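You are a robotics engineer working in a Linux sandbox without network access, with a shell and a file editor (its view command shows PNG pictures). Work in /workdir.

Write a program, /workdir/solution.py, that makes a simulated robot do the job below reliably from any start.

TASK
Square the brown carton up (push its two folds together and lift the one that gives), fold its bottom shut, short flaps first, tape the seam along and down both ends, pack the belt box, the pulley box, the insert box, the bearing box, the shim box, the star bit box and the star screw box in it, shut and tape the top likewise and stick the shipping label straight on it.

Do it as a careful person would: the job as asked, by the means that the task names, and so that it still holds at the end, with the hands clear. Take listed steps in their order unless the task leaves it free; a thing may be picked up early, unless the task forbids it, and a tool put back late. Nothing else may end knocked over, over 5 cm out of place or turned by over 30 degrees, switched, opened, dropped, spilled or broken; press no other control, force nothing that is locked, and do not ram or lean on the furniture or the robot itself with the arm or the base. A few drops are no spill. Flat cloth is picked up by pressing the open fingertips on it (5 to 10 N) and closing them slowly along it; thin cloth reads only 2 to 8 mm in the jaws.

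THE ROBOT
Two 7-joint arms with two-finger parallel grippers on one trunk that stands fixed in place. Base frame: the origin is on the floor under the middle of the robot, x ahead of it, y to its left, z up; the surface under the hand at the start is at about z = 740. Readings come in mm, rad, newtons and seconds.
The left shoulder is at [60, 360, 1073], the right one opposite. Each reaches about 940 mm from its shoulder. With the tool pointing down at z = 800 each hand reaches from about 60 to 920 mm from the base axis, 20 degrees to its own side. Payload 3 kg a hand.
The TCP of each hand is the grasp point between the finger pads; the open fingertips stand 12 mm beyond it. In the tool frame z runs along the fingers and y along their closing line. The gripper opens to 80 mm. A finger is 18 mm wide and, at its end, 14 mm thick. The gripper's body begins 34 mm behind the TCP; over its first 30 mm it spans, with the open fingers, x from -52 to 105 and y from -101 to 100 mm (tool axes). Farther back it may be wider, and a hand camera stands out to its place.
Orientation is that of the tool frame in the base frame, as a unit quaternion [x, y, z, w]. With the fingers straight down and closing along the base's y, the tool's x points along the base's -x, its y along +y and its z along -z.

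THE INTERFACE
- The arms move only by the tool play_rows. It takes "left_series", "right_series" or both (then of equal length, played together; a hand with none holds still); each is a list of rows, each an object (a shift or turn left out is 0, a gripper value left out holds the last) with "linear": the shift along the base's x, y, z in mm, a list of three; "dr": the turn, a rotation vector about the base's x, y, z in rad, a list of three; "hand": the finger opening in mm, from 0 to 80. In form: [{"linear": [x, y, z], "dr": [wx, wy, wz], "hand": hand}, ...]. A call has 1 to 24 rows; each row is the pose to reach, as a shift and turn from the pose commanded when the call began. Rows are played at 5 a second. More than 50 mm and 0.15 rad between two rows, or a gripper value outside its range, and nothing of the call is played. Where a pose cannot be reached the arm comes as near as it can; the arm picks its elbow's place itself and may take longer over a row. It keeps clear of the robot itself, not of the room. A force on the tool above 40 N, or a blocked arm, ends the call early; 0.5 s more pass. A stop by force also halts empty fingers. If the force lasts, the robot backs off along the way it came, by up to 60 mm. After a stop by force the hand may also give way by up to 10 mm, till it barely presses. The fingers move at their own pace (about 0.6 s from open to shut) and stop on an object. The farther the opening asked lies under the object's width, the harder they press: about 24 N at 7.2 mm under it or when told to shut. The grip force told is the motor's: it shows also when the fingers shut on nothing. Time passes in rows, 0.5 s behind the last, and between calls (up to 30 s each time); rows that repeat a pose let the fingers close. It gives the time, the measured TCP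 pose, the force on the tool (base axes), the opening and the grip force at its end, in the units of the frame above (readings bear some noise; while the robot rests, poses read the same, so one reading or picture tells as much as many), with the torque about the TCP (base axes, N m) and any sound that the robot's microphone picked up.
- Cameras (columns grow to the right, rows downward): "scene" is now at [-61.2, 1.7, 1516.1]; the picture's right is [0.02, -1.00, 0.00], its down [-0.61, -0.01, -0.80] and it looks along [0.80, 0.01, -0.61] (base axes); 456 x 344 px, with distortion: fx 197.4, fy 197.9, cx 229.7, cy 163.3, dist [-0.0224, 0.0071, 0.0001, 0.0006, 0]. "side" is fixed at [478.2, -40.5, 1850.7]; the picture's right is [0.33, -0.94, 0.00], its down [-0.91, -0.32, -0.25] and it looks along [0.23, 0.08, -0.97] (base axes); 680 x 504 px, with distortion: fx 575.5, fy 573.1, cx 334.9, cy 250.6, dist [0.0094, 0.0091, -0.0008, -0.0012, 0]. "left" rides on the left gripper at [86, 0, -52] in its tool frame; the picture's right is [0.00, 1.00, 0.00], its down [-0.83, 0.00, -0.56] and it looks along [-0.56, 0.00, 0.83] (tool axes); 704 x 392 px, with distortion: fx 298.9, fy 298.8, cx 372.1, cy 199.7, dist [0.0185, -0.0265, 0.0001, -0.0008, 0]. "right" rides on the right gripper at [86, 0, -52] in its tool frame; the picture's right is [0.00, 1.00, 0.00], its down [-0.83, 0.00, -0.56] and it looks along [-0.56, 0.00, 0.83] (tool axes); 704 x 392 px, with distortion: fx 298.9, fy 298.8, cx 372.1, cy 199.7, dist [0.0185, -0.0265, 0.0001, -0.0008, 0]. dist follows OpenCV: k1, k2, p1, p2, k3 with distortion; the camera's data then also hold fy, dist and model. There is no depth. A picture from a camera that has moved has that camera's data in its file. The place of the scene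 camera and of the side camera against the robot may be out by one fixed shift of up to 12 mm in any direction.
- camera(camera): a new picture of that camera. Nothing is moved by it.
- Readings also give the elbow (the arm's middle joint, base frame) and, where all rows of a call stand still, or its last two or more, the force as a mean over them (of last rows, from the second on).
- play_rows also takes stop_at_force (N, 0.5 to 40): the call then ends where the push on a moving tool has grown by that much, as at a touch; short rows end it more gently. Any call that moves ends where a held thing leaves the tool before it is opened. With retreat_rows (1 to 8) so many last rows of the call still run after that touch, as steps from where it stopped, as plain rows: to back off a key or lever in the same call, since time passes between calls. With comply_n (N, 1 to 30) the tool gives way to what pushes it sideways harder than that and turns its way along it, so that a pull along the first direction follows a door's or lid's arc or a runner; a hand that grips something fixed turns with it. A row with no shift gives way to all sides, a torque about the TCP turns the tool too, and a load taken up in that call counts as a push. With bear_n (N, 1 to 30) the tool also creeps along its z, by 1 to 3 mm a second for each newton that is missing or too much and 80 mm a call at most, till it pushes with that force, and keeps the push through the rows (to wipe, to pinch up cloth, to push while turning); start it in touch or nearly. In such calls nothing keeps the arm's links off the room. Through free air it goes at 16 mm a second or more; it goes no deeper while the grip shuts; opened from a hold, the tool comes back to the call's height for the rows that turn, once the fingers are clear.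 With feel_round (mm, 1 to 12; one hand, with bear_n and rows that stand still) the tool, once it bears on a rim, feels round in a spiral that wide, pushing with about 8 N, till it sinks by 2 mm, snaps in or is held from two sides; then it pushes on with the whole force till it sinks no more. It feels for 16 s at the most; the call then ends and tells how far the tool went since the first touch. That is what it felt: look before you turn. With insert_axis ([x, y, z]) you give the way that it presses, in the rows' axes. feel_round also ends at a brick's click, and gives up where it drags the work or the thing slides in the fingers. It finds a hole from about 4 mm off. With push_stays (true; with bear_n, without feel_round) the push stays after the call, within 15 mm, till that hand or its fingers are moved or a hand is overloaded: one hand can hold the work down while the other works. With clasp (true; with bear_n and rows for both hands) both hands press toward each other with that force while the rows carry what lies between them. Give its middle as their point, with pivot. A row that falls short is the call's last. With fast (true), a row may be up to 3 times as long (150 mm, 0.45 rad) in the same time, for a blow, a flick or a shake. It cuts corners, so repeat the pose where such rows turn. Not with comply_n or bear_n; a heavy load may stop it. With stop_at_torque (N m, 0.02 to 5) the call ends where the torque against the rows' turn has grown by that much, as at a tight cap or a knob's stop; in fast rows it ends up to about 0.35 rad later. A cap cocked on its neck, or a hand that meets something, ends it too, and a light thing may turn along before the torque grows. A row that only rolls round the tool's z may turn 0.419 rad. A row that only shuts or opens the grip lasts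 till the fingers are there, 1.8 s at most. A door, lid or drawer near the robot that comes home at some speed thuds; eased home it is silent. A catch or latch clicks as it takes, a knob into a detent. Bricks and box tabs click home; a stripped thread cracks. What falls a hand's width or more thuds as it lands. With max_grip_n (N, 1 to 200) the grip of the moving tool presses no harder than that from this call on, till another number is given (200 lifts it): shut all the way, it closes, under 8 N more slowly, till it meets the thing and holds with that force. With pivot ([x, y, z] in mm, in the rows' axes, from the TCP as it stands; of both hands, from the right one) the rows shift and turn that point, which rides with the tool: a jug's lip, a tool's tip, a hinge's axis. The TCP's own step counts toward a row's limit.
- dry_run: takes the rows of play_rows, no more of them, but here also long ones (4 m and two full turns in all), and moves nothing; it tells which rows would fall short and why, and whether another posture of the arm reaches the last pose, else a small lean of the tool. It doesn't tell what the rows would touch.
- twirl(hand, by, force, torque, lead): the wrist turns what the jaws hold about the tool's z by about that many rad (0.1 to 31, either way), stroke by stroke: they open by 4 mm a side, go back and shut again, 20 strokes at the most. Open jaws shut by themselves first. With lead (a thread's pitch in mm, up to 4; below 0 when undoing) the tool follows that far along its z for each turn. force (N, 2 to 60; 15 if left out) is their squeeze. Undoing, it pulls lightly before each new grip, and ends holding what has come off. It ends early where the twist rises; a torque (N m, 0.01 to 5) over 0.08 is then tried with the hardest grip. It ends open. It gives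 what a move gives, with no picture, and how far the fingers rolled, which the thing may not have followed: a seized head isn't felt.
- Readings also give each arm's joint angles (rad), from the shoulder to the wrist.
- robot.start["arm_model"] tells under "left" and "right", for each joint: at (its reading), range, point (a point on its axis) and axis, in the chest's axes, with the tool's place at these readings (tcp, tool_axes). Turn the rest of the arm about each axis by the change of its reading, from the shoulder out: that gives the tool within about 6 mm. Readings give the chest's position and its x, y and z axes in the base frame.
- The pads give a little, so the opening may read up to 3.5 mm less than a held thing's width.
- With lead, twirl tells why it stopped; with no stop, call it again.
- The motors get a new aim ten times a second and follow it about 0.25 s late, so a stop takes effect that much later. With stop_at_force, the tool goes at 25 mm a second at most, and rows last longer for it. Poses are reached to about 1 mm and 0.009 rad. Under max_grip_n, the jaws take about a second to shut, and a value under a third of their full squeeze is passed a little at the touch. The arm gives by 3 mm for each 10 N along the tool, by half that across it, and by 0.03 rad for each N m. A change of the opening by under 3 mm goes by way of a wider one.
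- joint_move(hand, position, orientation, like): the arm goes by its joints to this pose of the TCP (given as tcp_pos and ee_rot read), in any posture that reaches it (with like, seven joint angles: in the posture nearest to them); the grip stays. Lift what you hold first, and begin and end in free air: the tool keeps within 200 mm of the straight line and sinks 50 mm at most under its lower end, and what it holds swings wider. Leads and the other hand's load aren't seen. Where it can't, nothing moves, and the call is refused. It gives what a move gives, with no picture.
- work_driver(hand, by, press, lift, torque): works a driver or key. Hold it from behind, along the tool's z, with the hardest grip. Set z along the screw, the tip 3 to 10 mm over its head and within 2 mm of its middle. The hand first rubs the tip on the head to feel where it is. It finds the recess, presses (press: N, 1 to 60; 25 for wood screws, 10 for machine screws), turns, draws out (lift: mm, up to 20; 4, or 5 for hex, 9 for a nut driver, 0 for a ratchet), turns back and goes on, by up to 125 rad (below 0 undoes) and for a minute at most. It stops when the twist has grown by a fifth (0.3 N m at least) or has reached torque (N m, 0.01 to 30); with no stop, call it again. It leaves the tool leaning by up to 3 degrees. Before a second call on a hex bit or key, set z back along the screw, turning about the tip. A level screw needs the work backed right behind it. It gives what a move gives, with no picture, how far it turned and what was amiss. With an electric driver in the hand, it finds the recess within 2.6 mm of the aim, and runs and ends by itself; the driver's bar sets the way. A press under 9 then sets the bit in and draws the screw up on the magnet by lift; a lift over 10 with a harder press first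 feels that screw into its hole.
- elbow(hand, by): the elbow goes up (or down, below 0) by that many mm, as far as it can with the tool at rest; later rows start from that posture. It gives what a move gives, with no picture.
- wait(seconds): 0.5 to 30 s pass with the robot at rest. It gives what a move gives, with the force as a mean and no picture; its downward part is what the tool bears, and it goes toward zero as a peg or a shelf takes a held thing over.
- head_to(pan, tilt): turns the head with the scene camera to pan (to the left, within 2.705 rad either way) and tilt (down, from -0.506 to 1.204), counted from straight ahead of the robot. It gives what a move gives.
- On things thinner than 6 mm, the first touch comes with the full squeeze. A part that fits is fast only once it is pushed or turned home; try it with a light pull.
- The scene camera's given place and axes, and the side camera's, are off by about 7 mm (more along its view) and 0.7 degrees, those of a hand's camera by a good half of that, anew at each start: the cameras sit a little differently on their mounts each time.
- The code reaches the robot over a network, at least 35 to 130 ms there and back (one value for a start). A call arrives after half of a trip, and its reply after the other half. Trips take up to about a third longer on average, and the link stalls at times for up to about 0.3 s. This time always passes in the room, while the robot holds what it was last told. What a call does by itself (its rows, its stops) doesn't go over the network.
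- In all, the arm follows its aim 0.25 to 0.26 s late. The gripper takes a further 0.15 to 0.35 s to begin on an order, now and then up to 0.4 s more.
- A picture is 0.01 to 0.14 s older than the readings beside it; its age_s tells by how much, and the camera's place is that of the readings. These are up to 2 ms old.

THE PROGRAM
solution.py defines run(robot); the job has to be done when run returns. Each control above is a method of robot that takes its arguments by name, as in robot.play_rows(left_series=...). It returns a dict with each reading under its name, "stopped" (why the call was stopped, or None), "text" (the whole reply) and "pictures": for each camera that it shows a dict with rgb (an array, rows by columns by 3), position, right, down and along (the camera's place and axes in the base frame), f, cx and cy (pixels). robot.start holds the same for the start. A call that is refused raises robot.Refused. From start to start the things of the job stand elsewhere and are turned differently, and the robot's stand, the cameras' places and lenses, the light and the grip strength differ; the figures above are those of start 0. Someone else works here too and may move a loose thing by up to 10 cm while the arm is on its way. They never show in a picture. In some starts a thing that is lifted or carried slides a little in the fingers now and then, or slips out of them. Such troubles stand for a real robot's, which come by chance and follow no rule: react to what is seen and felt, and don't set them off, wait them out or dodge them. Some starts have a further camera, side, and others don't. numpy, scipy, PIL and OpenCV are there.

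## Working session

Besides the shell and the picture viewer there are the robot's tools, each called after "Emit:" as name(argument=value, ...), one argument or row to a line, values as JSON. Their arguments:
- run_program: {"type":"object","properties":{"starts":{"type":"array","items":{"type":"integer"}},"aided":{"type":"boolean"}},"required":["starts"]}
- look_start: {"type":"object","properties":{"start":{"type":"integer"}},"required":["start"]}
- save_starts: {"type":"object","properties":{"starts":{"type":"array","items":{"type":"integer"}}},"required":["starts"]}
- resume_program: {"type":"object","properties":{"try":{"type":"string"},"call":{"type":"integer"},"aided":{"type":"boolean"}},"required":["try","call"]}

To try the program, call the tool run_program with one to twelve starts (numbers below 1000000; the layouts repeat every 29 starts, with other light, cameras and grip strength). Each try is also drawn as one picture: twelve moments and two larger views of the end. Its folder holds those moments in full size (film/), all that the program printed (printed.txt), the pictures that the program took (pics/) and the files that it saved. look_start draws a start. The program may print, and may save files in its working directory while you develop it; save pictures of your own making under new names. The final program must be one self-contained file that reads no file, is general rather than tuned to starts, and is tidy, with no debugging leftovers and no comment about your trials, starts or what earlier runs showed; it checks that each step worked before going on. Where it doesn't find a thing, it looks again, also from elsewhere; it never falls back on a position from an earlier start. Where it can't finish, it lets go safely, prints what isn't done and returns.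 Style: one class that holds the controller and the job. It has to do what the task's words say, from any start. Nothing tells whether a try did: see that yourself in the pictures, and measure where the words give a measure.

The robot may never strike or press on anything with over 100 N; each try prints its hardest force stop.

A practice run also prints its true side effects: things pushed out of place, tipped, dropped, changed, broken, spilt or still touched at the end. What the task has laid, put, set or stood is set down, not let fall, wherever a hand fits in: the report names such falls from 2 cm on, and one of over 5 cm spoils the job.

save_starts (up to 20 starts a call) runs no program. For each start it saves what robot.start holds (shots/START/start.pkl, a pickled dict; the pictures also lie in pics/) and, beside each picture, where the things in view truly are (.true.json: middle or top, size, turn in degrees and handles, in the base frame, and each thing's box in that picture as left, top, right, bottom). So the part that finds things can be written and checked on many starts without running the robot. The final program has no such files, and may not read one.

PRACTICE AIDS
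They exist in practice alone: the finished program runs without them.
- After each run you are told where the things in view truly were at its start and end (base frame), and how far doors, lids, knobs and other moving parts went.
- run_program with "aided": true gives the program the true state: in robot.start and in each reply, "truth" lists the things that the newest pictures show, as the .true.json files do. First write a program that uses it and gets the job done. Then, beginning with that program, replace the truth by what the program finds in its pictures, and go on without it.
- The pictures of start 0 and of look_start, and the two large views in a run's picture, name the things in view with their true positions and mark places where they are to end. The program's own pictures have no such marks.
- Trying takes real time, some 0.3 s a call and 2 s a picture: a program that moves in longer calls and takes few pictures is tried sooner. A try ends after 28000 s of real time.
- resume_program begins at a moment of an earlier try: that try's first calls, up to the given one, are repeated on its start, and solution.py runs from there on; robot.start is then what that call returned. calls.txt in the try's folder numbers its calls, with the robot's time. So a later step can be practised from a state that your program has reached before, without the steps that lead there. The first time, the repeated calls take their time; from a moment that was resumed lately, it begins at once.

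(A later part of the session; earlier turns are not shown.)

```bash
cd /workdir; ls; wc -l dev/main.py dev/tail.py; sed -n 1,420p dev/main.py
```

```text
dev
pics
runs
shots
solution.py
start0
tmp
 1005 dev/main.py
   82 dev/tail.py
 1087 total
"""Erects a slotted carton, packs seven small boxes in it, tapes it shut and labels it.

Lengths are in mm, angles in degrees, forces in N, all in the base frame. A pose is (position, axes).
The carton's own axes are t (along its seam, away from the robot), s (across it, to the left) and up.
Its four flaps are listed near, far, left, right; a flap's angle is 0 upright and 90 folded shut.
"""
import cv2
import numpy as np
from scipy.spatial.transform import Rotation

X, Y, Z = np.eye(3)
HANDS = ("left", "right")
LEFT_SHOULDER = np.array([60.0, 360.0, 1073.0])
FINGERTIP, FINGER_HALF_WIDTH, WRIST, WRIST_REACH = 12.0, 9.0, 207.0, 785.0
TABLE, TRAVEL = 740.0, 1100.0

HALF_LONG, HALF_SHORT, HALF_WALL, FLAP, BOARD = 110.0, 80.0, 50.5, 80.0, 3.6
HINGE_INVERTED, HINGE_UPRIGHT = 921.5, 844.0
FACE_INVERTED, FACE_UPRIGHT = 925.0, 845.0
SQUARING_SPOT = np.array([606.0, 85.0, -90.0])
LABEL_SIZE, LABEL_HEIGHT = (114.0, 76.0), 815.0

# name, colour, size, place across the carton, tilt of the hand, depth of the grip under the box's top
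BOXES = (("belt box", "black", (80, 44, 28), -32, 30, 0),
         ("pulley box", "green", (54, 54, 30), 44, 30, 0),
         ("insert box", "blue", (62, 42, 22), -36, 25, 4),
         ("bearing box", "yellow", (44, 44, 28), 42, 25, 6),
         ("shim box", "white", (58, 38, 20), -37, 25, 3),
         ("star bit box", "orange", (70, 28, 20), 38, 25, 3),
         ("star screw box", "red", (52, 34, 22), -37, 25, 5))

# Ranges of hue, saturation and brightness, with the grey of the table counted as white of brightness 1.
COLOURS = {"card": ((21, 43), (0.24, 0.90), (0.12, 9)),
           "tape": ((21, 40), (0.58, 1.10), (0.12, 9)),
           "red": ((-18, 14), (0.33, 1.10), (0.25, 9)),
           "orange": ((13, 30), (0.38, 1.10), (0.40, 9)),
           "yellow": ((39, 62), (0.45, 1.10), (0.40, 9)),
           "green": ((90, 175), (0.19, 1.10), (0.20, 9)),
           "blue": ((195, 250), (0.27, 1.10), (0.30, 9)),
           "black": ((-99, 399), (-1, 0.25), (-1, 0.60)),
           "white": ((-99, 399), (-1, 0.16), (1.20, 9))}
COLOUR_BLEND = (8.0, 0.2, 0.3)


def sin(angle):
    return np.sin(np.radians(angle))


def cos(angle):
    return np.cos(np.radians(angle))


def wrap(angle, middle=0.0, period=360.0):
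    return (angle - middle + period / 2) % period - period / 2 + middle


def rot(axis, angle):
    return Rotation.from_rotvec(np.radians(angle) * axis).as_matrix()


def frame(z, x):
    """Tool axes with the fingers along z and the camera's side as near to x as may be."""
    x = x - z * (x @ z)
    x = x / np.linalg.norm(x)
    return np.c_[x, np.cross(z, x), z]


def down(yaw, tilt=0.0):
    """Tool axes for a hand that points down and whose camera looks out along the yaw."""
    return rot(Z, yaw) @ frame(-Z, -X) @ rot(Y, tilt)


def shifted(pose, by):
    return pose[0] + by, pose[1]


def backed(pose, by):
    return pose[0] - by * pose[1][:, 2], pose[1]


def cuboid(origin, axes, xs, ys, zs):
    return origin + np.array([(x, y, z) for x in xs for y in ys for z in zs]) @ axes.T


def carton_shape(centre, axes, skew, upper=(0, 0, 0, 0), lower=0):
    """Walls and flaps of a carton whose corners stand at the angle skew."""
    t, s, up = axes.T
    side, out = t * cos(skew) + s * sin(skew), s * cos(skew) - t * sin(skew)
    walls = ((-HALF_LONG * t, side, out), (HALF_LONG * t, side, -out),
             (HALF_SHORT * side, t, s), (-HALF_SHORT * side, t, -s))
    plates = []
    for index, (offset, along, normal) in enumerate(walls):
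        half, hinge = (HALF_SHORT, HALF_WALL - BOARD) if index < 2 else (HALF_LONG, HALF_WALL)
        plates.append(cuboid(centre + offset, np.c_[along, normal, up], (-half, half), (0, BOARD), (-hinge, hinge)))
        for end, angle in ((up, upper[index]), (-up, lower)):
            flap = np.c_[along, normal * cos(angle) + end * sin(angle), end * cos(angle) - normal * sin(angle)]
            plates.append(cuboid(centre + offset + hinge * end, flap, (-half, half), (0, BOARD), (0, FLAP)))
    return np.array(plates)


def lying_frame(x, y, yaw, skew):
    """Centre and axes of a carton that lies on a long wall whose middle is at x, y."""
    t = rot(Z, yaw) @ X
    centre = np.array([x, y, TABLE + BOARD]) + HALF_SHORT * (t * cos(skew) + Z * sin(skew))
    return centre, np.c_[t, Z, np.cross(t, Z)]


def lying_shape(values):
    return carton_shape(*lying_frame(*values), values[3])


def gun_shape(values):
    """The red parts of the tape gun: the handle, whose middle is at x, y, and the hub of the roll."""
    origin, axes = np.array([values[0], values[1], 0.0]), rot(Z, values[2])
    handle = cuboid(origin, axes, (-64.5, 64.5), (-11, 11), (754, 782))
    turns = np.arange(0, 360, 15)
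    hub = np.c_[125 + 37 * cos(turns), 27 + 37 * sin(turns), np.full(len(turns), 794.0)]
    return np.array([np.tile(handle, (3, 1)), origin + hub @ axes.T])


def block_shape(values, length, width, heights):
    origin = np.array([values[0], values[1], 0.0])
    return cuboid(origin, rot(Z, values[2]), (-length / 2, length / 2), (-width / 2, width / 2), heights)[None]


def silhouette(outline, size):
    mask = np.zeros(size, np.uint8)
    for corners in np.round(np.clip(outline, -3000, 3000) * 16).astype(np.int32):
        cv2.fillConvexPoly(mask, cv2.convexHull(corners), 1, shift=4)
    return mask


def sample(image, points):
    points = points.astype(np.float32)
    return cv2.remap(image, points[..., 0], points[..., 1], cv2.INTER_LINEAR)


def colour_map(view, colour):
    """How surely each pixel has this colour, from 0 to 1; small print is filled in."""
    low, high = np.array(COLOURS[colour], np.float32).T
    margin = np.minimum(view["hsv"] - low, high - view["hsv"]) / np.array(COLOUR_BLEND, np.float32)
    likeness = np.clip(0.5 + margin.min(axis=2), 0, 1)
    return cv2.GaussianBlur(cv2.morphologyEx(likeness, cv2.MORPH_CLOSE, np.ones((5, 5))), (0, 0), 0.8)


def edge_marks(view, likeness, outline, reach):
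    """Points along a model's silhouette, and for each how far out the edge lies in the picture."""
    ends, shares = [], []
    for body, corners in enumerate(outline):
        hull = cv2.convexHull(corners.astype(np.float32), returnPoints=False).ravel()
        for a, b in zip(hull, np.roll(hull, -1)):
            count = int(min(np.linalg.norm(corners[a] - corners[b]) / 3, 300) + 0.5)
            ends += [(body * len(corners) + a, body * len(corners) + b)] * count
            shares += list((np.arange(count) + 0.5) / max(count, 1))
    if not ends:
        return None
    ends, shares = np.array(ends), np.array(shares)[:, None]
    first, last = outline.reshape(-1, 2)[ends.T]
    points = first + shares * (last - first)
    normals = (last - first)[:, ::-1] * (1, -1) / np.linalg.norm(last - first, axis=1, keepdims=True)
    covered = silhouette(outline, likeness.shape).astype(np.float32)
    keep = (sample(covered, (points + 2 * normals)[None])[0] < 0.3) & (sample(view["free"], points[None])[0] > 0.99)
    if not keep.any():
        return None
    ends, shares, points, normals = ends[keep], shares[keep], points[keep], normals[keep]
    offsets = np.arange(-reach - 1.5, reach + 1.6, 0.5)
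    profile = sample(likeness, points[:, None] + offsets[:, None] * normals[:, None])
    fall = profile[:, :-4] - profile[:, 4:]
    best = 1 + np.argmax(fall[:, 1:-1] - 0.3 * np.abs(offsets[3:-3]) / reach, axis=1)
    before, peak, after = (fall[np.arange(len(best)), best + k] for k in (-1, 0, 1))
    found = offsets[2 + best] + np.clip(0.25 * (after - before) / np.maximum(2 * peak - before - after, 1e-6), -0.5, 0.5)
    return ends, shares, normals, points + found[:, None] * normals, peak > 0.25


class Packer:
    """Drives the two arms through the job and checks each step with the hand cameras and the force readings."""

    def __init__(self, robot):
        self.robot = robot
        self.reading = robot.start
        self.aim = {hand: self.pose(hand) for hand in HANDS}
        self.mounts = np.zeros((2, 6))
        self.white = {}
        self.holding = None
        self.lying = None
        self.centre, self.yaw, self.t, self.s = np.zeros(3), 0.0, X, Y
        self.hinge, self.face = HINGE_INVERTED, FACE_INVERTED
        self.flaps = np.zeros(4)
        self.stacks = {1: TABLE + 4, -1: TABLE + 4}
        self.gun_rest, self.gun_seat = None, np.eye(3)
        self.gun_load = np.zeros(3)
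        self.gun_extra = 0.0
        self.roller_shift = np.zeros(2)

    # ----- motion -----

    def pose(self, hand):
        return np.array(self.reading[hand + "_tcp_pos"]), Rotation.from_quat(self.reading[hand + "_ee_rot"]).as_matrix()

    def gap(self, hand):
        return self.reading[hand + "_finger_gap"]

    def force(self, hand):
        return np.array(self.reading.get(hand + "_mean force", self.reading[hand + "_contact_force"]))

    def wait(self, seconds=0.5):
        self.reading = self.robot.wait(seconds=seconds)

    def move(self, step=40.0, turn=8.0, touch=None, **paths):
        """Leads the named hands through lists of (position, axes[, opening]); tells whether a touch ended it."""
        rows = {hand: [] for hand in paths}
        for goals in zip(*paths.values()):
            legs = []
            for hand, goal in zip(paths, goals):
                start = rows[hand][-1] if rows[hand] else self.aim[hand]
                legs.append((hand, start, goal[0] - start[0], Rotation.from_matrix(goal[1] @ start[1].T).as_rotvec(), goal[2:]))
            count = int(np.ceil(max(max(np.linalg.norm(leg[2]) / step, np.degrees(np.linalg.norm(leg[3])) / turn, 1) for leg in legs)))
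            for hand, start, shift, swing, opening in legs:
                for share in np.arange(1, count + 1) / count:
                    rows[hand].append((start[0] + share * shift, Rotation.from_rotvec(share * swing).as_matrix() @ start[1], *opening))
        for first in range(0, max(map(len, rows.values())), 24):
            if self.play({hand: rows[hand][first:first + 24] for hand in rows}, touch):
                return True
        return False

    def play(self, rows, touch):
        arguments = {"stop_at_force": touch} if touch else {}
        for hand, series in rows.items():
            position, axes = self.aim[hand]
            arguments[hand + "_series"] = [
                {"linear": (row[0] - position).tolist(), "dr": Rotation.from_matrix(row[1] @ axes.T).as_rotvec().tolist(),
                 **({"hand": float(row[2])} if len(row) > 2 else {})} for row in series]
        self.reading = self.robot.play_rows(**arguments)
        stopped = self.reading["stopped"]
        short = [hand for hand in rows if np.linalg.norm(self.pose(hand)[0] - rows[hand][-1][0]) > 25]
        for hand in rows:
            self.aim[hand] = self.pose(hand) if stopped or hand in short else rows[hand][-1][:2]
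        if stopped and not touch:
            raise RuntimeError(stopped)
        if short and not stopped:
            raise RuntimeError("the %s hand did not reach its pose" % short[0])
        return bool(stopped)

    def go(self, hand, *goals, **options):
        return self.move(**{hand: goals}, **options)

    def both(self, *pairs, **options):
        return self.move(left=[pair[0] for pair in pairs], right=[pair[1] for pair in pairs], **options)

    def fingers(self, opening, *hands):
        self.move(**{hand: [(*self.aim[hand], opening)] * 3 for hand in hands})

    def swing(self, hand, pose, like):
        self.reading = self.robot.joint_move(hand=hand, position=pose[0].tolist(), like=list(like),
                                             orientation=Rotation.from_matrix(pose[1]).as_quat().tolist())
        self.aim[hand] = self.pose(hand)
        self.require(not self.reading["stopped"], self.reading["stopped"])

    def press(self, hand, force):
        """Lowers a hand that touches, or nearly, till it bears down with this force."""
        for _ in range(7):
            self.go(hand, *[self.aim[hand]] * 3)
            missing = force - self.force(hand)[2]
            if abs(missing) < 2:
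                return
            self.go(hand, shifted(self.aim[hand], -Z * np.clip(0.45 * missing, -4, 5)))
        self.require(missing < force / 2, "the %s hand found nothing to press on" % hand)

    def rise(self, *hands, height=TRAVEL):
        self.move(**{hand: [shifted(self.aim[hand], Z * max(height - self.aim[hand][0][2], 0))] for hand in hands})

    @staticmethod
    def require(condition, complaint):
        if not condition:
            raise RuntimeError(complaint)

    # ----- vision -----

    def look(self, hand):
        """A hand camera's picture, undistorted and white-balanced on the table, with the fingers masked."""
        self.wait()
        picture = self.robot.camera(camera=hand)["pictures"][hand]
        return self.develop(picture, hand, self.pose(hand), self.gap(hand))

    def develop(self, picture, hand, pose, gap):
        lens = np.array([[picture["f"], 0, picture["cx"]], [0, picture.get("fy", picture["f"]), picture["cy"]], [0, 0, 1]])
        bend = np.array(picture.get("dist", np.zeros(5)), float)
        rgb = cv2.undistort(picture["rgb"].astype(np.float32), lens, bend)
        view = {"hand": HANDS.index(hand), "origin": np.array(picture["position"]), "lens": lens,
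                "axes": np.c_[picture["right"], picture["down"], picture["along"]]}
        fingers = [np.r_[cuboid(*pose, (-11, 11), side * (gap / 2 + np.array([-2, 17])), (-10, 13)),
                         cuboid(*pose, (-13, 13), side * (gap / 2 + np.array([-2, 32])), (-40, -22))] for side in (1, -1)]
        hidden = silhouette(self.project(view, np.array(fingers)), rgb.shape[:2]) | (rgb.max(axis=2) < 1)
        view["free"] = cv2.erode(1 - hidden.astype(np.float32), np.ones((9, 9)), borderValue=0)
        spots = self.project(view, np.mgrid[570:930:10, -500:560:10, TABLE:TABLE + 1].reshape(3, 1, -1).transpose(1, 2, 0))
        seen = sample(rgb, spots)[0][sample(view["free"], spots)[0] > 0.99] + 1
        chroma = np.log(seen / seen[:, 1:2])
        white = self.white.get(hand, np.full(3, 128.0))
        grey = np.abs(chroma - np.log(white / white[1])).max(axis=1) < (0.06 if hand in self.white else 0.2)
        if grey.sum() > 20:
            self.white[hand] = np.median(seen[grey], axis=0)
        view["hsv"] = cv2.cvtColor(cv2.GaussianBlur(rgb, (0, 0), 0.6) / self.white.get(hand, white).astype(np.float32), cv2.COLOR_RGB2HSV)
        view["hsv"][..., 0] = wrap(view["hsv"][..., 0], 120)
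        return view

    def camera_pose(self, view, mounts=None):
        mount = (self.mounts if mounts is None else mounts)[view["hand"]]
        return view["origin"] + view["axes"] @ mount[:3], view["axes"] @ Rotation.from_rotvec(np.radians(mount[3:])).as_matrix()

    def project(self, view, points, mounts=None):
        origin, axes = self.camera_pose(view, mounts)
        local = (points - origin) @ axes
        return local[..., :2] / np.maximum(local[..., 2:], 10) * np.diag(view["lens"])[:2] + view["lens"][:2, 2]

    def on_level(self, view, pixels, height):
        origin, axes = self.camera_pose(view)
        rays = np.c_[pixels, np.ones(len(pixels))] @ np.linalg.inv(view["lens"]).T @ axes.T
        return origin + rays * (height - origin[2]) / np.minimum(rays[:, 2:], -0.05)

    def search(self, views, maps, shape, values, steps):
        """Shifts a model's values, in ever smaller steps, till its silhouettes cover most of its colour."""
        gains = [((likeness - 0.5) * view["free"])[::2, ::2] for view, likeness in zip(views, maps)]

        def score(trial):
            bodies = shape(trial)
            return sum(cv2.sumElems(gain * silhouette(self.project(view, bodies) / 2, gain.shape))[0]
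                       for view, gain in zip(views, gains))

        values, best = np.array(values, float), score(values)
        for scale in (1, 0.5, 0.25, 0.125):
            changes = [sign * scale * change for change in np.diag(steps) if change.any() for sign in (1, -1)]
            for _ in range(8):
                start = best
                for change in changes:
                    result = score(values + change)
                    if result > best + 1:
                        values, best = values + change, result
                if best == start:
                    break
        return values

    def fit(self, views, maps, shape, values, spread, calibrate=False):
        """Fits a model's silhouettes to the edges of its colour; gives its values and the share of edge that matches.

        With calibrate, the seats of the cameras on the hands are fitted along with it."""
        count = len(values)
        guess = np.r_[values, self.mounts.ravel()]
        spread = np.r_[spread, np.tile([3, 3, 3, 0.4, 0.4, 0.4], 2) * calibrate]
        basis = np.diag(spread)[spread > 0]
        state = np.zeros(len(basis))

        def outlines(trial):
            full = guess + trial @ basis
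            bodies = shape(full[:count])
            return [self.project(view, bodies, full[count:].reshape(2, 6)) for view in views]

        def misses(trial):
            parts = []
            for outline, mark in zip(outlines(trial), marks):
                if mark:
                    ends, shares, normals, targets, _ = mark
                    first, last = outline.reshape(-1, 2)[ends.T]
                    parts.append(np.sum((first + shares * (last - first) - targets) * normals, axis=1))
            return np.concatenate(parts)

        for reach in (10, 6, 4, 3, 3):
            marks = [edge_marks(*each, reach) for each in zip(views, maps, outlines(state))]
            if not any(marks):
                return np.array(values, float), 0.0
            clear = np.concatenate([mark[4] for mark in marks if mark])
            miss = misses(state)
            slopes = np.array([(misses(state + nudge) - miss) / 0.01 for nudge in 0.01 * np.eye(len(state))]).T
            change = np.zeros(len(state))
            for _ in range(5):
                weighted = slopes.T * clear / (1 + ((miss + slopes @ change) / (0.25 * reach)) ** 2) / 4
                change = -np.linalg.solve(weighted @ slopes + np.eye(len(state)), weighted @ miss + state)
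            state += change
        full = guess + state @ basis
        self.mounts = full[count:].reshape(2, 6)
        return full[:count], np.sum(clear & (np.abs(misses(state)) < 2)) / max(len(clear), 25)

    def patches(self, view, likeness, height, size):
        """x, y and yaw of the patches of a colour that measure about size when they lie at this height."""
        mask = cv2.morphologyEx((likeness * view["free"] > 0.5).astype(np.uint8), cv2.MORPH_OPEN, np.ones((3, 3)))
        for contour in cv2.findContours(mask, cv2.RETR_EXTERNAL, cv2.CHAIN_APPROX_SIMPLE)[0]:
            (x, y), sides, yaw = cv2.minAreaRect(self.on_level(view, contour[:, 0], height)[:, :2].astype(np.float32))
            spare = np.sort(sides) - np.sort(size)
            if 530 < x < 1000 and abs(y) < 650 and np.all(spare > -0.4 * np.sort(size)) and np.all(spare < 50):
                yield x, y, yaw if sides[0] > sides[1] else yaw + 90

    def spot(self, views, colour, shape, height, size, turns):
        """The best match to a model anywhere on the table: its x, y and yaw, or None."""
        maps = [colour_map(view, colour) for view in views]
        best, needed = None, 0.6
        for view, likeness in zip(views, maps):
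            for x, y, yaw in self.patches(view, likeness, height, size):
                for turn in turns:
                    values = self.search(views, maps, shape, (x, y, yaw + turn), (8, 8, 16))
                    values, match = self.fit(views, maps, shape, values, (10, 10, 10))
                    if match > needed:
                        best, needed = values, match
        return best

    def seek(self, hand, stands, what, find):
        """Looks from one stand after the other till find makes the thing out."""
        for stand in stands:
            self.go(hand, stand)
            found = find([self.look(hand)])
            if found is not None:
                return found
        raise RuntimeError("the %s was not found" % what)

    def match_lying(self, views, calibrate=False):
        maps = [colour_map(view, "card") for view in views]
        if self.lying is None:
            grid = np.mgrid[400:1000:5, -500:600:5, TABLE + 10:TABLE + 11][..., 0].transpose(1, 2, 0)
            votes = sum(sample((likeness - 0.5) * view["free"], self.project(view, grid)) for view, likeness in zip(views, maps))
            mask = cv2.morphologyEx((votes > 0).astype(np.uint8), cv2.MORPH_OPEN, np.ones((13, 13)))
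            contours = cv2.findContours(mask, cv2.RETR_EXTERNAL, cv2.CHAIN_APPROX_NONE)[0]
            self.require(contours, "the flat carton was not found")
```

```bash
cd /workdir; sed -n 420,720p dev/main.py
```

```text
            self.require(contours, "the flat carton was not found")
            outline = max(contours, key=cv2.contourArea)[:, 0]
            (x, y), sides, yaw = cv2.minAreaRect(grid[outline[:, 1], outline[:, 0], :2].astype(np.float32))
            yaw = wrap(yaw if sides[0] > sides[1] else yaw + 90, -90, 180)
            self.lying = np.array([x - HALF_SHORT * cos(yaw), y - HALF_SHORT * sin(yaw), yaw, 2])
        values = self.search(views, maps, lying_shape, self.lying, (24, 24, 8, 0 if calibrate else 8))
        self.lying, match = self.fit(views, maps, lying_shape, values, (10, 10, 5, 0.3 if calibrate else 5), calibrate)
        return match

    def standing_shape(self, values):
        centre = np.array([values[0], values[1], self.hinge - HALF_WALL + values[8]])
        return carton_shape(centre, rot(Z, values[2]), values[3], values[4:8], 0 if self.hinge == HINGE_INVERTED else 90)

    def match_standing(self, views):
        maps = [colour_map(view, "card") for view in views]
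        values = np.r_[self.centre[:2], self.yaw, 90, self.flaps, 0]
        values = self.search(views, maps, self.standing_shape, values, (24, 24, 8, 0, 0, 0, 0, 0, 0))
        values = self.search(views, maps, self.standing_shape, values, (8, 8, 4, 4, 32, 32, 32, 32, 0))
        values, match = self.fit(views, maps, self.standing_shape, values, (10, 10, 5, 3, 10, 10, 10, 10, 2))
        if match > 0.45:
            self.set_carton(*values[:3])
            self.flaps = values[4:8]
        return match

    def find_gun(self, views):
        return self.spot(views, "red", gun_shape, 780, (130, 24), (0, 180))

    def find_label(self, views):
        return self.spot(views, "white", lambda values: block_shape(values, *LABEL_SIZE, (LABEL_HEIGHT,)),
                         LABEL_HEIGHT, LABEL_SIZE, (0,))

    def find_box(self, views, colour, size):
        heights = (TABLE + size[2],) if colour == "white" else (TABLE, TABLE + size[2])
        return self.spot(views, colour, lambda values: block_shape(values, *size[:2], heights),
                         np.mean(heights), size[:2], (0, 45, 90))

    # ----- squaring the carton up -----

    def calibrate(self):
        """Finds the flat carton and, from how it looks from several sides, how the cameras sit on the hands."""
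        self.rise(*HANDS, height=1040)
        views = []
        for left, right in (((540, 130, 0), (620, -330, 45)), ((700, 230, -90), (700, -170, 90)),
                            ((740, 170, -170), (640, -250, 90)), ((620, 350, -90), (540, -40, 0)),
                            ((620, 350, -90), (740, -90, 170))):
            self.both([(np.array([x, y, 1020.0]), down(yaw), 80) for x, y, yaw in (left, right)])
            views += [self.look(hand) for hand, stand in zip(HANDS, (left, right)) if abs(stand[1]) < 240]
        self.both([(np.array([640.0, 250 * side, 1020]), down(-90 * side)) for side in (1, -1)])
        self.lying, self.mounts = None, np.zeros((2, 6))
        self.require(self.match_lying(views, calibrate=True) > 0.6, "the flat carton was not made out")

    def watch_lying(self):
        for back in (0, 60):
            centre = lying_frame(*self.lying)[0]
            self.both([(np.array([centre[0] - back, centre[1] + (170 + back) * side, 1000 + back]), down(-90 * side), 80)
                       for side in (1, -1)])
            if self.match_lying([self.look(hand) for hand in HANDS]) > 0.5:
                return
        self.lying = None
        raise RuntimeError("the lying carton was not made out")

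    def drag(self):
        """Slides the flat carton under two fingertips to where its flaps overhang the table's edge."""
        def tips(x, y, yaw, left_height, right_height):
            t = rot(Z, yaw) @ X
            return ((np.array([x, y, left_height]) - 70 * t, down(yaw), 0),
                    (np.array([x, y, right_height]) + 230 * t, down(yaw + 180), 0))

        for _ in range(4):
            self.watch_lying()
            start = self.lying[:3]
            if np.all(np.abs(start - SQUARING_SPOT) < (8, 12, 3)):
                return
            self.both(tips(*start, 850, 850), tips(*start, 775, 775))
            for hand in HANDS:
                self.require(self.go(hand, shifted(self.aim[hand], -25 * Z), step=3, touch=5), "no carton under the finger")
            heights = [self.aim[hand][0][2] - 2.5 for hand in HANDS]
            self.both(*[tips(*start + share * (SQUARING_SPOT - start), *heights) for share in np.linspace(0, 1, 6)], step=15)
            self.rise(*HANDS, height=850)
            self.lying[:3] = SQUARING_SPOT
        raise RuntimeError("the flat carton does not slide to the table's edge")

    def lift_fold(self):
        """Pushes the two folds together and lifts the right one till the carton stays ajar."""
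        x, y, yaw, skew = self.lying
        base, t = np.array([x, y, TABLE]), rot(Z, yaw) @ X
        grips = down(yaw, -6), down(yaw + 180, -10)

        def folds(squeeze, angle):
            corners = (base - (HALF_LONG - squeeze) * t + 3 * Z,
                       base + (HALF_LONG + 160 * cos(angle) - squeeze) * t + (4.4 + 160 * sin(angle)) * Z)
            return [(corner - axes @ (-FINGER_HALF_WIDTH, 0, FINGERTIP), axes, 40) for corner, axes in zip(corners, grips)]

        wide = folds(-9, skew)
        self.both(*[[(*shifted(pose, height * Z), 40) for pose in wide] for height in (100, 30)])
        self.require(not self.both(wide, step=8, touch=6), "something lies under the fingers beside the carton")
        squeeze = 8.0
        for _ in range(4):
            self.both(*[folds(squeeze, skew)] * 3, step=2)
            push = (self.force("right") - self.force("left")) @ t / 2
            squeeze += np.clip((27 - push) / 2.2, -6, 6)
        self.require(push > 18, "the folds were not between the fingers")
        self.both(*[folds(squeeze * share, angle) for angle, share in
                    ((5, 1), (10, 1), (15, 1), (20, 0.9), (30, 0.7), (40, 0.55), (50, 0.45), (55, 0.4)) if angle > skew], step=3)
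        self.wait(2)
        self.both(*[folds(squeeze * share, angle) for angle, share in ((45, 0.3), (35, 0.1), (30, -0.5), (28, -1.3))], step=3)
        self.rise(*HANDS, height=900)
        self.lying[3] = 16

    def open_carton(self):
        if self.lying is None:
            self.calibrate()
        self.drag()
        if self.lying[3] < 11:
            self.lift_fold()
            self.watch_lying()
        self.require(self.lying[3] >= 11, "the fold did not rise")

    @staticmethod
    def pinch(centre, axes, skew, bend=0.0):
        """Poses in which the hands hold the two short bottom flaps, bent out by bend."""
        t, s, up = axes.T
        side, out = t * cos(skew) + s * sin(skew), s * cos(skew) - t * sin(skew)
        poses = []
        for sign in (1, -1):
            inward = -up * cos(bend) - sign * out * sin(bend)
            position = centre + sign * (45 * side - HALF_LONG * t + BOARD / 2 * out) + (HALF_WALL - 3.5) * up - 62 * inward
            poses.append((position, frame(inward * cos(15) + sign * side * sin(15), side)))
        return poses

    def stand_carton(self):
        """Takes the carton by its short flaps, bends its corners past square so that it stays so, and stands it bottom up."""
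        centre, axes = lying_frame(*self.lying)
        grip = self.pinch(centre, axes, self.lying[3])
        self.both([(np.array([450.0, 300 * side, 980]), self.aim[hand][1], 18) for hand, side in zip(HANDS, (1, -1))])
        self.swing("left", shifted(backed(grip[0], 50), (-10, 60, 80)), (1.16, 0.79, -0.19, 2.53, -2.37, 1.67, -1.08))
        self.swing("right", shifted(backed(grip[1], 50), (-10, -60, 80)), (0.96, 0.75, -0.05, 2.5, -2.48, 1.56, 1.38))
        self.both([backed(pose, 50) for pose in grip])
        self.require(not self.both(grip, touch=5), "the fingers did not pass over the flaps")
        self.fingers(0, *HANDS)
        self.require(all(1.5 < self.gap(hand) < 6 for hand in HANDS), "the flaps are not in the fingers")
        self.holding = "carton"

        def carry(*stages):
            self.both(*[self.pinch(np.array(place, float), rot(Z, yaw) @ rot(Y, pitch) @ np.c_[-Y, Z, -X], skew, bend)
                        for place, pitch, yaw, skew, bend in stages], step=25, turn=4)
            self.require(all(self.gap(hand) > 1.5 for hand in HANDS), "the carton slipped out of the fingers")

        carry(*[((606, 20, height), 0, 0, skew, bend) for skew, height, bend in
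                ((25, 790, 0), (40, 820, 5), (60, 845, 10), (90, 850, 10), (110, 850, 5), (137, 850, 0)) if skew > self.lying[3]])
        self.wait(20)
        carry(((606, 20, 850), 0, 0, 110, 5), *[((606 + 0.6 * pitch, 20, 860 + 0.5 * pitch), pitch, 0, 90, 2) for pitch in range(0, 91, 15)])
        carry(((645, 10, 900), 90, 30, 90, 2), ((653, -21, 890), 90, 66, 90, 2), ((653, -21, 880), 90, 66, 90, 2))
        self.both([shifted(self.aim[hand], -20 * Z) for hand in HANDS], touch=3)
        self.fingers(30, *HANDS)
        self.holding = None
        self.both([shifted(self.aim[hand], (-10, 0, 60)) for hand in HANDS], step=15)
        self.both(*[((np.array([600.0, 220, 1080]), down(-114)), (np.array([680.0, -200, 1080]), down(yaw))) for yaw in (170, 66)])
        self.set_carton(653, -21, -24)
        self.watch()

    # ----- flaps -----

    def set_carton(self, x, y, yaw):
        self.centre, self.yaw = np.array([x, y, 0.0]), yaw
        self.t, self.s, _ = rot(Z, yaw).T

    def at(self, along, across, height):
        return self.centre + along * self.t + across * self.s + height * Z

    def watch(self):
        """Measures the standing carton and its flaps from both sides."""
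        for along, across in ((0, 155), (-60, 220)):
            self.both([(self.at(along, across * side, self.hinge + 225), down(self.yaw - 90 * side), 80) for side in (1, -1)])
            views = [self.look(hand) for hand in HANDS]
            if self.match_standing(views) > 0.45:
                return views
        raise RuntimeError("the standing carton was not made out")

    def on_flap(self, flap, angle, radius, dip, inside=False):
        """The pose of shut fingers that hold a flap at this angle from its outer face, or from its inner one."""
        inward = (self.t, -self.t, -self.s, self.s)[flap]
        half, height = (HALF_LONG, self.hinge - 3.5) if flap < 2 else (HALF_SHORT, self.hinge)
        hinge = self.at(0, 0, height) - half * inward
        push, angle = (-inward, -angle) if inside else (inward, angle)
        along, back = push * sin(angle) + Z * cos(angle), Z * sin(angle) - push * cos(angle)
        finger, flank = push * cos(dip) - Z * sin(dip), push * sin(dip) + Z * cos(dip)
        board = 0 if inside else BOARD
        if not inside and dip > 90 + angle:
            tip = hinge + FLAP * along + board * back - FINGER_HALF_WIDTH * flank + (FLAP - radius) * finger
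        else:
            tip = hinge + radius * along + board * back + FINGER_HALF_WIDTH * flank * np.clip((angle - dip) / 20, -1, 1)
        return tip - FINGERTIP * finger, frame(finger, -inward), 0

    def over_ends(self):
        """Where the hands pass between the carton's sides and its ends."""
        return ((self.at(-110, 120, self.hinge + 160), down(self.yaw - 45), 0),
                (self.at(90, -120, self.hinge + 160), down(self.yaw + 135), 0))

    def spread_long_flaps(self, limit, seconds):
        def flaps(*angles):
            return [self.on_flap(flap, angle, 62, 90, inside=True) for flap, angle in zip((2, 3), angles)]

        start = np.maximum(self.flaps[2:], 0) + 8
        left, right = flaps(*start)
        self.both(((*shifted(left, 80 * Z + 40 * self.s), 0), (*shifted(right, 80 * Z - 40 * self.s), 0)),
                  (shifted(left, 40 * Z), shifted(right, 40 * Z)))
        self.require(not self.both((left, right), touch=4), "the fingers did not get inside the long flaps")
        self.both(*[flaps(*angles) for angles in np.linspace(start, (-limit, -limit), 8)], step=8)
        self.wait(seconds)
        self.both(*[flaps(back - limit, back - limit) for back in (20, 40, 50)], step=15)
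        self.rise(*HANDS, height=self.hinge + 150)
        self.flaps[2:] = -0.5 * limit

    def spread_short_flaps(self):
        def flaps(near, far):
            return (self.on_flap(0, near, 62, np.interp(near, (-40, 8), (90, 96)), inside=True),
                    self.on_flap(1, far, 62, np.interp(far, (-40, 12), (76, 92)), inside=True))

        start = flaps(*np.maximum(self.flaps[:2], 0) + 12)
        self.both(self.over_ends(), [shifted(pose, 50 * Z) for pose in start])
        self.require(not self.both(start, touch=4), "the fingers did not get inside the short flaps")
        self.both(*[flaps(-near, -far) for near, far in
                    ((0, 0), (15, 14), (30, 24), (45, 30), (60, 34), (75, 37), (90, 39), (100, 40))], step=8)
        self.wait(10)
        self.both(flaps(-80, -25), flaps(-60, -10), flaps(-45, 0), step=15)
        self.both([shifted(self.aim[hand], 80 * Z) for hand in HANDS], self.over_ends())
        self.flaps[:2] = -59, -19

    def fold_short_flaps(self):
        def flaps(near, far):
            return (self.on_flap(0, near, 58, np.interp(near, (-75, -20, 20, 100), (62, 72, 82, 70))),
                    self.on_flap(1, far, 58, np.interp(far, (-30, 0, 100), (104, 96, 70))))

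        start = np.minimum(self.flaps[:2], 0) - (16, 11)
        near, far = flaps(*start)
        self.both(self.over_ends(), (backed(near, 90), shifted(far, 60 * Z)), (near, far))
        self.both(*[flaps(*angles) for angles in np.linspace(start, (100, 100), 12)], step=8)
        self.wait(10)
        self.both(*[flaps(angle, angle) for angle in (80, 60, 40, 30)], step=15)
        self.both([shifted(self.aim[hand], 70 * Z) for hand in HANDS], self.over_ends())
        self.flaps[:2] = 55

    def fold_long_flaps(self):
        """The right hand keeps the short flaps down till the left flap lies on them; then both are creased."""
        def flap(index, angle):
            return self.on_flap(index, angle, np.interp(angle, (0, 60, 95), (58, 46, 41)),
                                np.interp(angle, (-40, 0, 20, 40, 75), (66, 72, 70, 64, 58)))

        def fold(hand, index, end):
            start = min(self.flaps[index], 0) - 20
            self.go(hand, (*backed(flap(index, start), 105), 0), flap(index, start))
            self.go(hand, *[flap(index, angle) for angle in np.linspace(start, end, 9)], step=8)

        def keeper(height):
            return self.at(0, -50, self.hinge + height), down(self.yaw + 90), 80

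        self.both(((self.at(0, 260, self.hinge + 150), down(self.yaw - 90), 0), keeper(130)))
        self.go("right", keeper(70))
        self.go("right", keeper(6), step=8)
        fold("left", 2, 88)
        self.go("left", flap(2, 75))
        self.go("right", keeper(120))
        fold("right", 3, 75)
        self.both((flap(2, 95), flap(3, 95)), step=8)
        self.wait(10)
        self.both(*[(flap(2, angle), flap(3, angle)) for angle in (70, 45, 25)], step=20)
        self.both([shifted(self.aim[hand], (-20, 60 * side, 100)) for hand, side in zip(HANDS, (1, -1))])
        self.flaps[:] = 80, 80, 50, 50

    def shut_short_flaps(self):
        self.watch()
        if max(self.flaps[2:]) > -8:
            self.spread_long_flaps(45, 0.5)
            self.watch()
        self.fold_short_flaps()
        self.watch()
        self.require(min(self.flaps[:2]) > 20, "a short flap did not stay folded")

    def shut_long_flaps(self):
        self.fold_long_flaps()
        self.watch()
        self.require(min(self.flaps) > 20, "a flap did not stay folded")

    def open_top(self):
        """Bends the top flaps outward, so that the hand can reach in."""
        self.watch()
        if self.flaps[0] > -35:
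            self.spread_short_flaps()
            self.watch()
        if max(self.flaps[2:]) > -35:
            self.spread_long_flaps(90, 8)
            self.watch()
        self.require(max(self.flaps[[0, 2, 3]]) < -30, "the top flaps did not stay open")

    # ----- tape -----

    def take_gun(self):
        stands = [(np.array(place, float), down(yaw, 20), 70) for place, yaw in
                  (((640, -270, 1000), 0), ((600, -380, 1050), 20), ((620, -200, 1080), -20))]
        self.go("right", (np.array([620.0, -280, TRAVEL]), down(40)))
```

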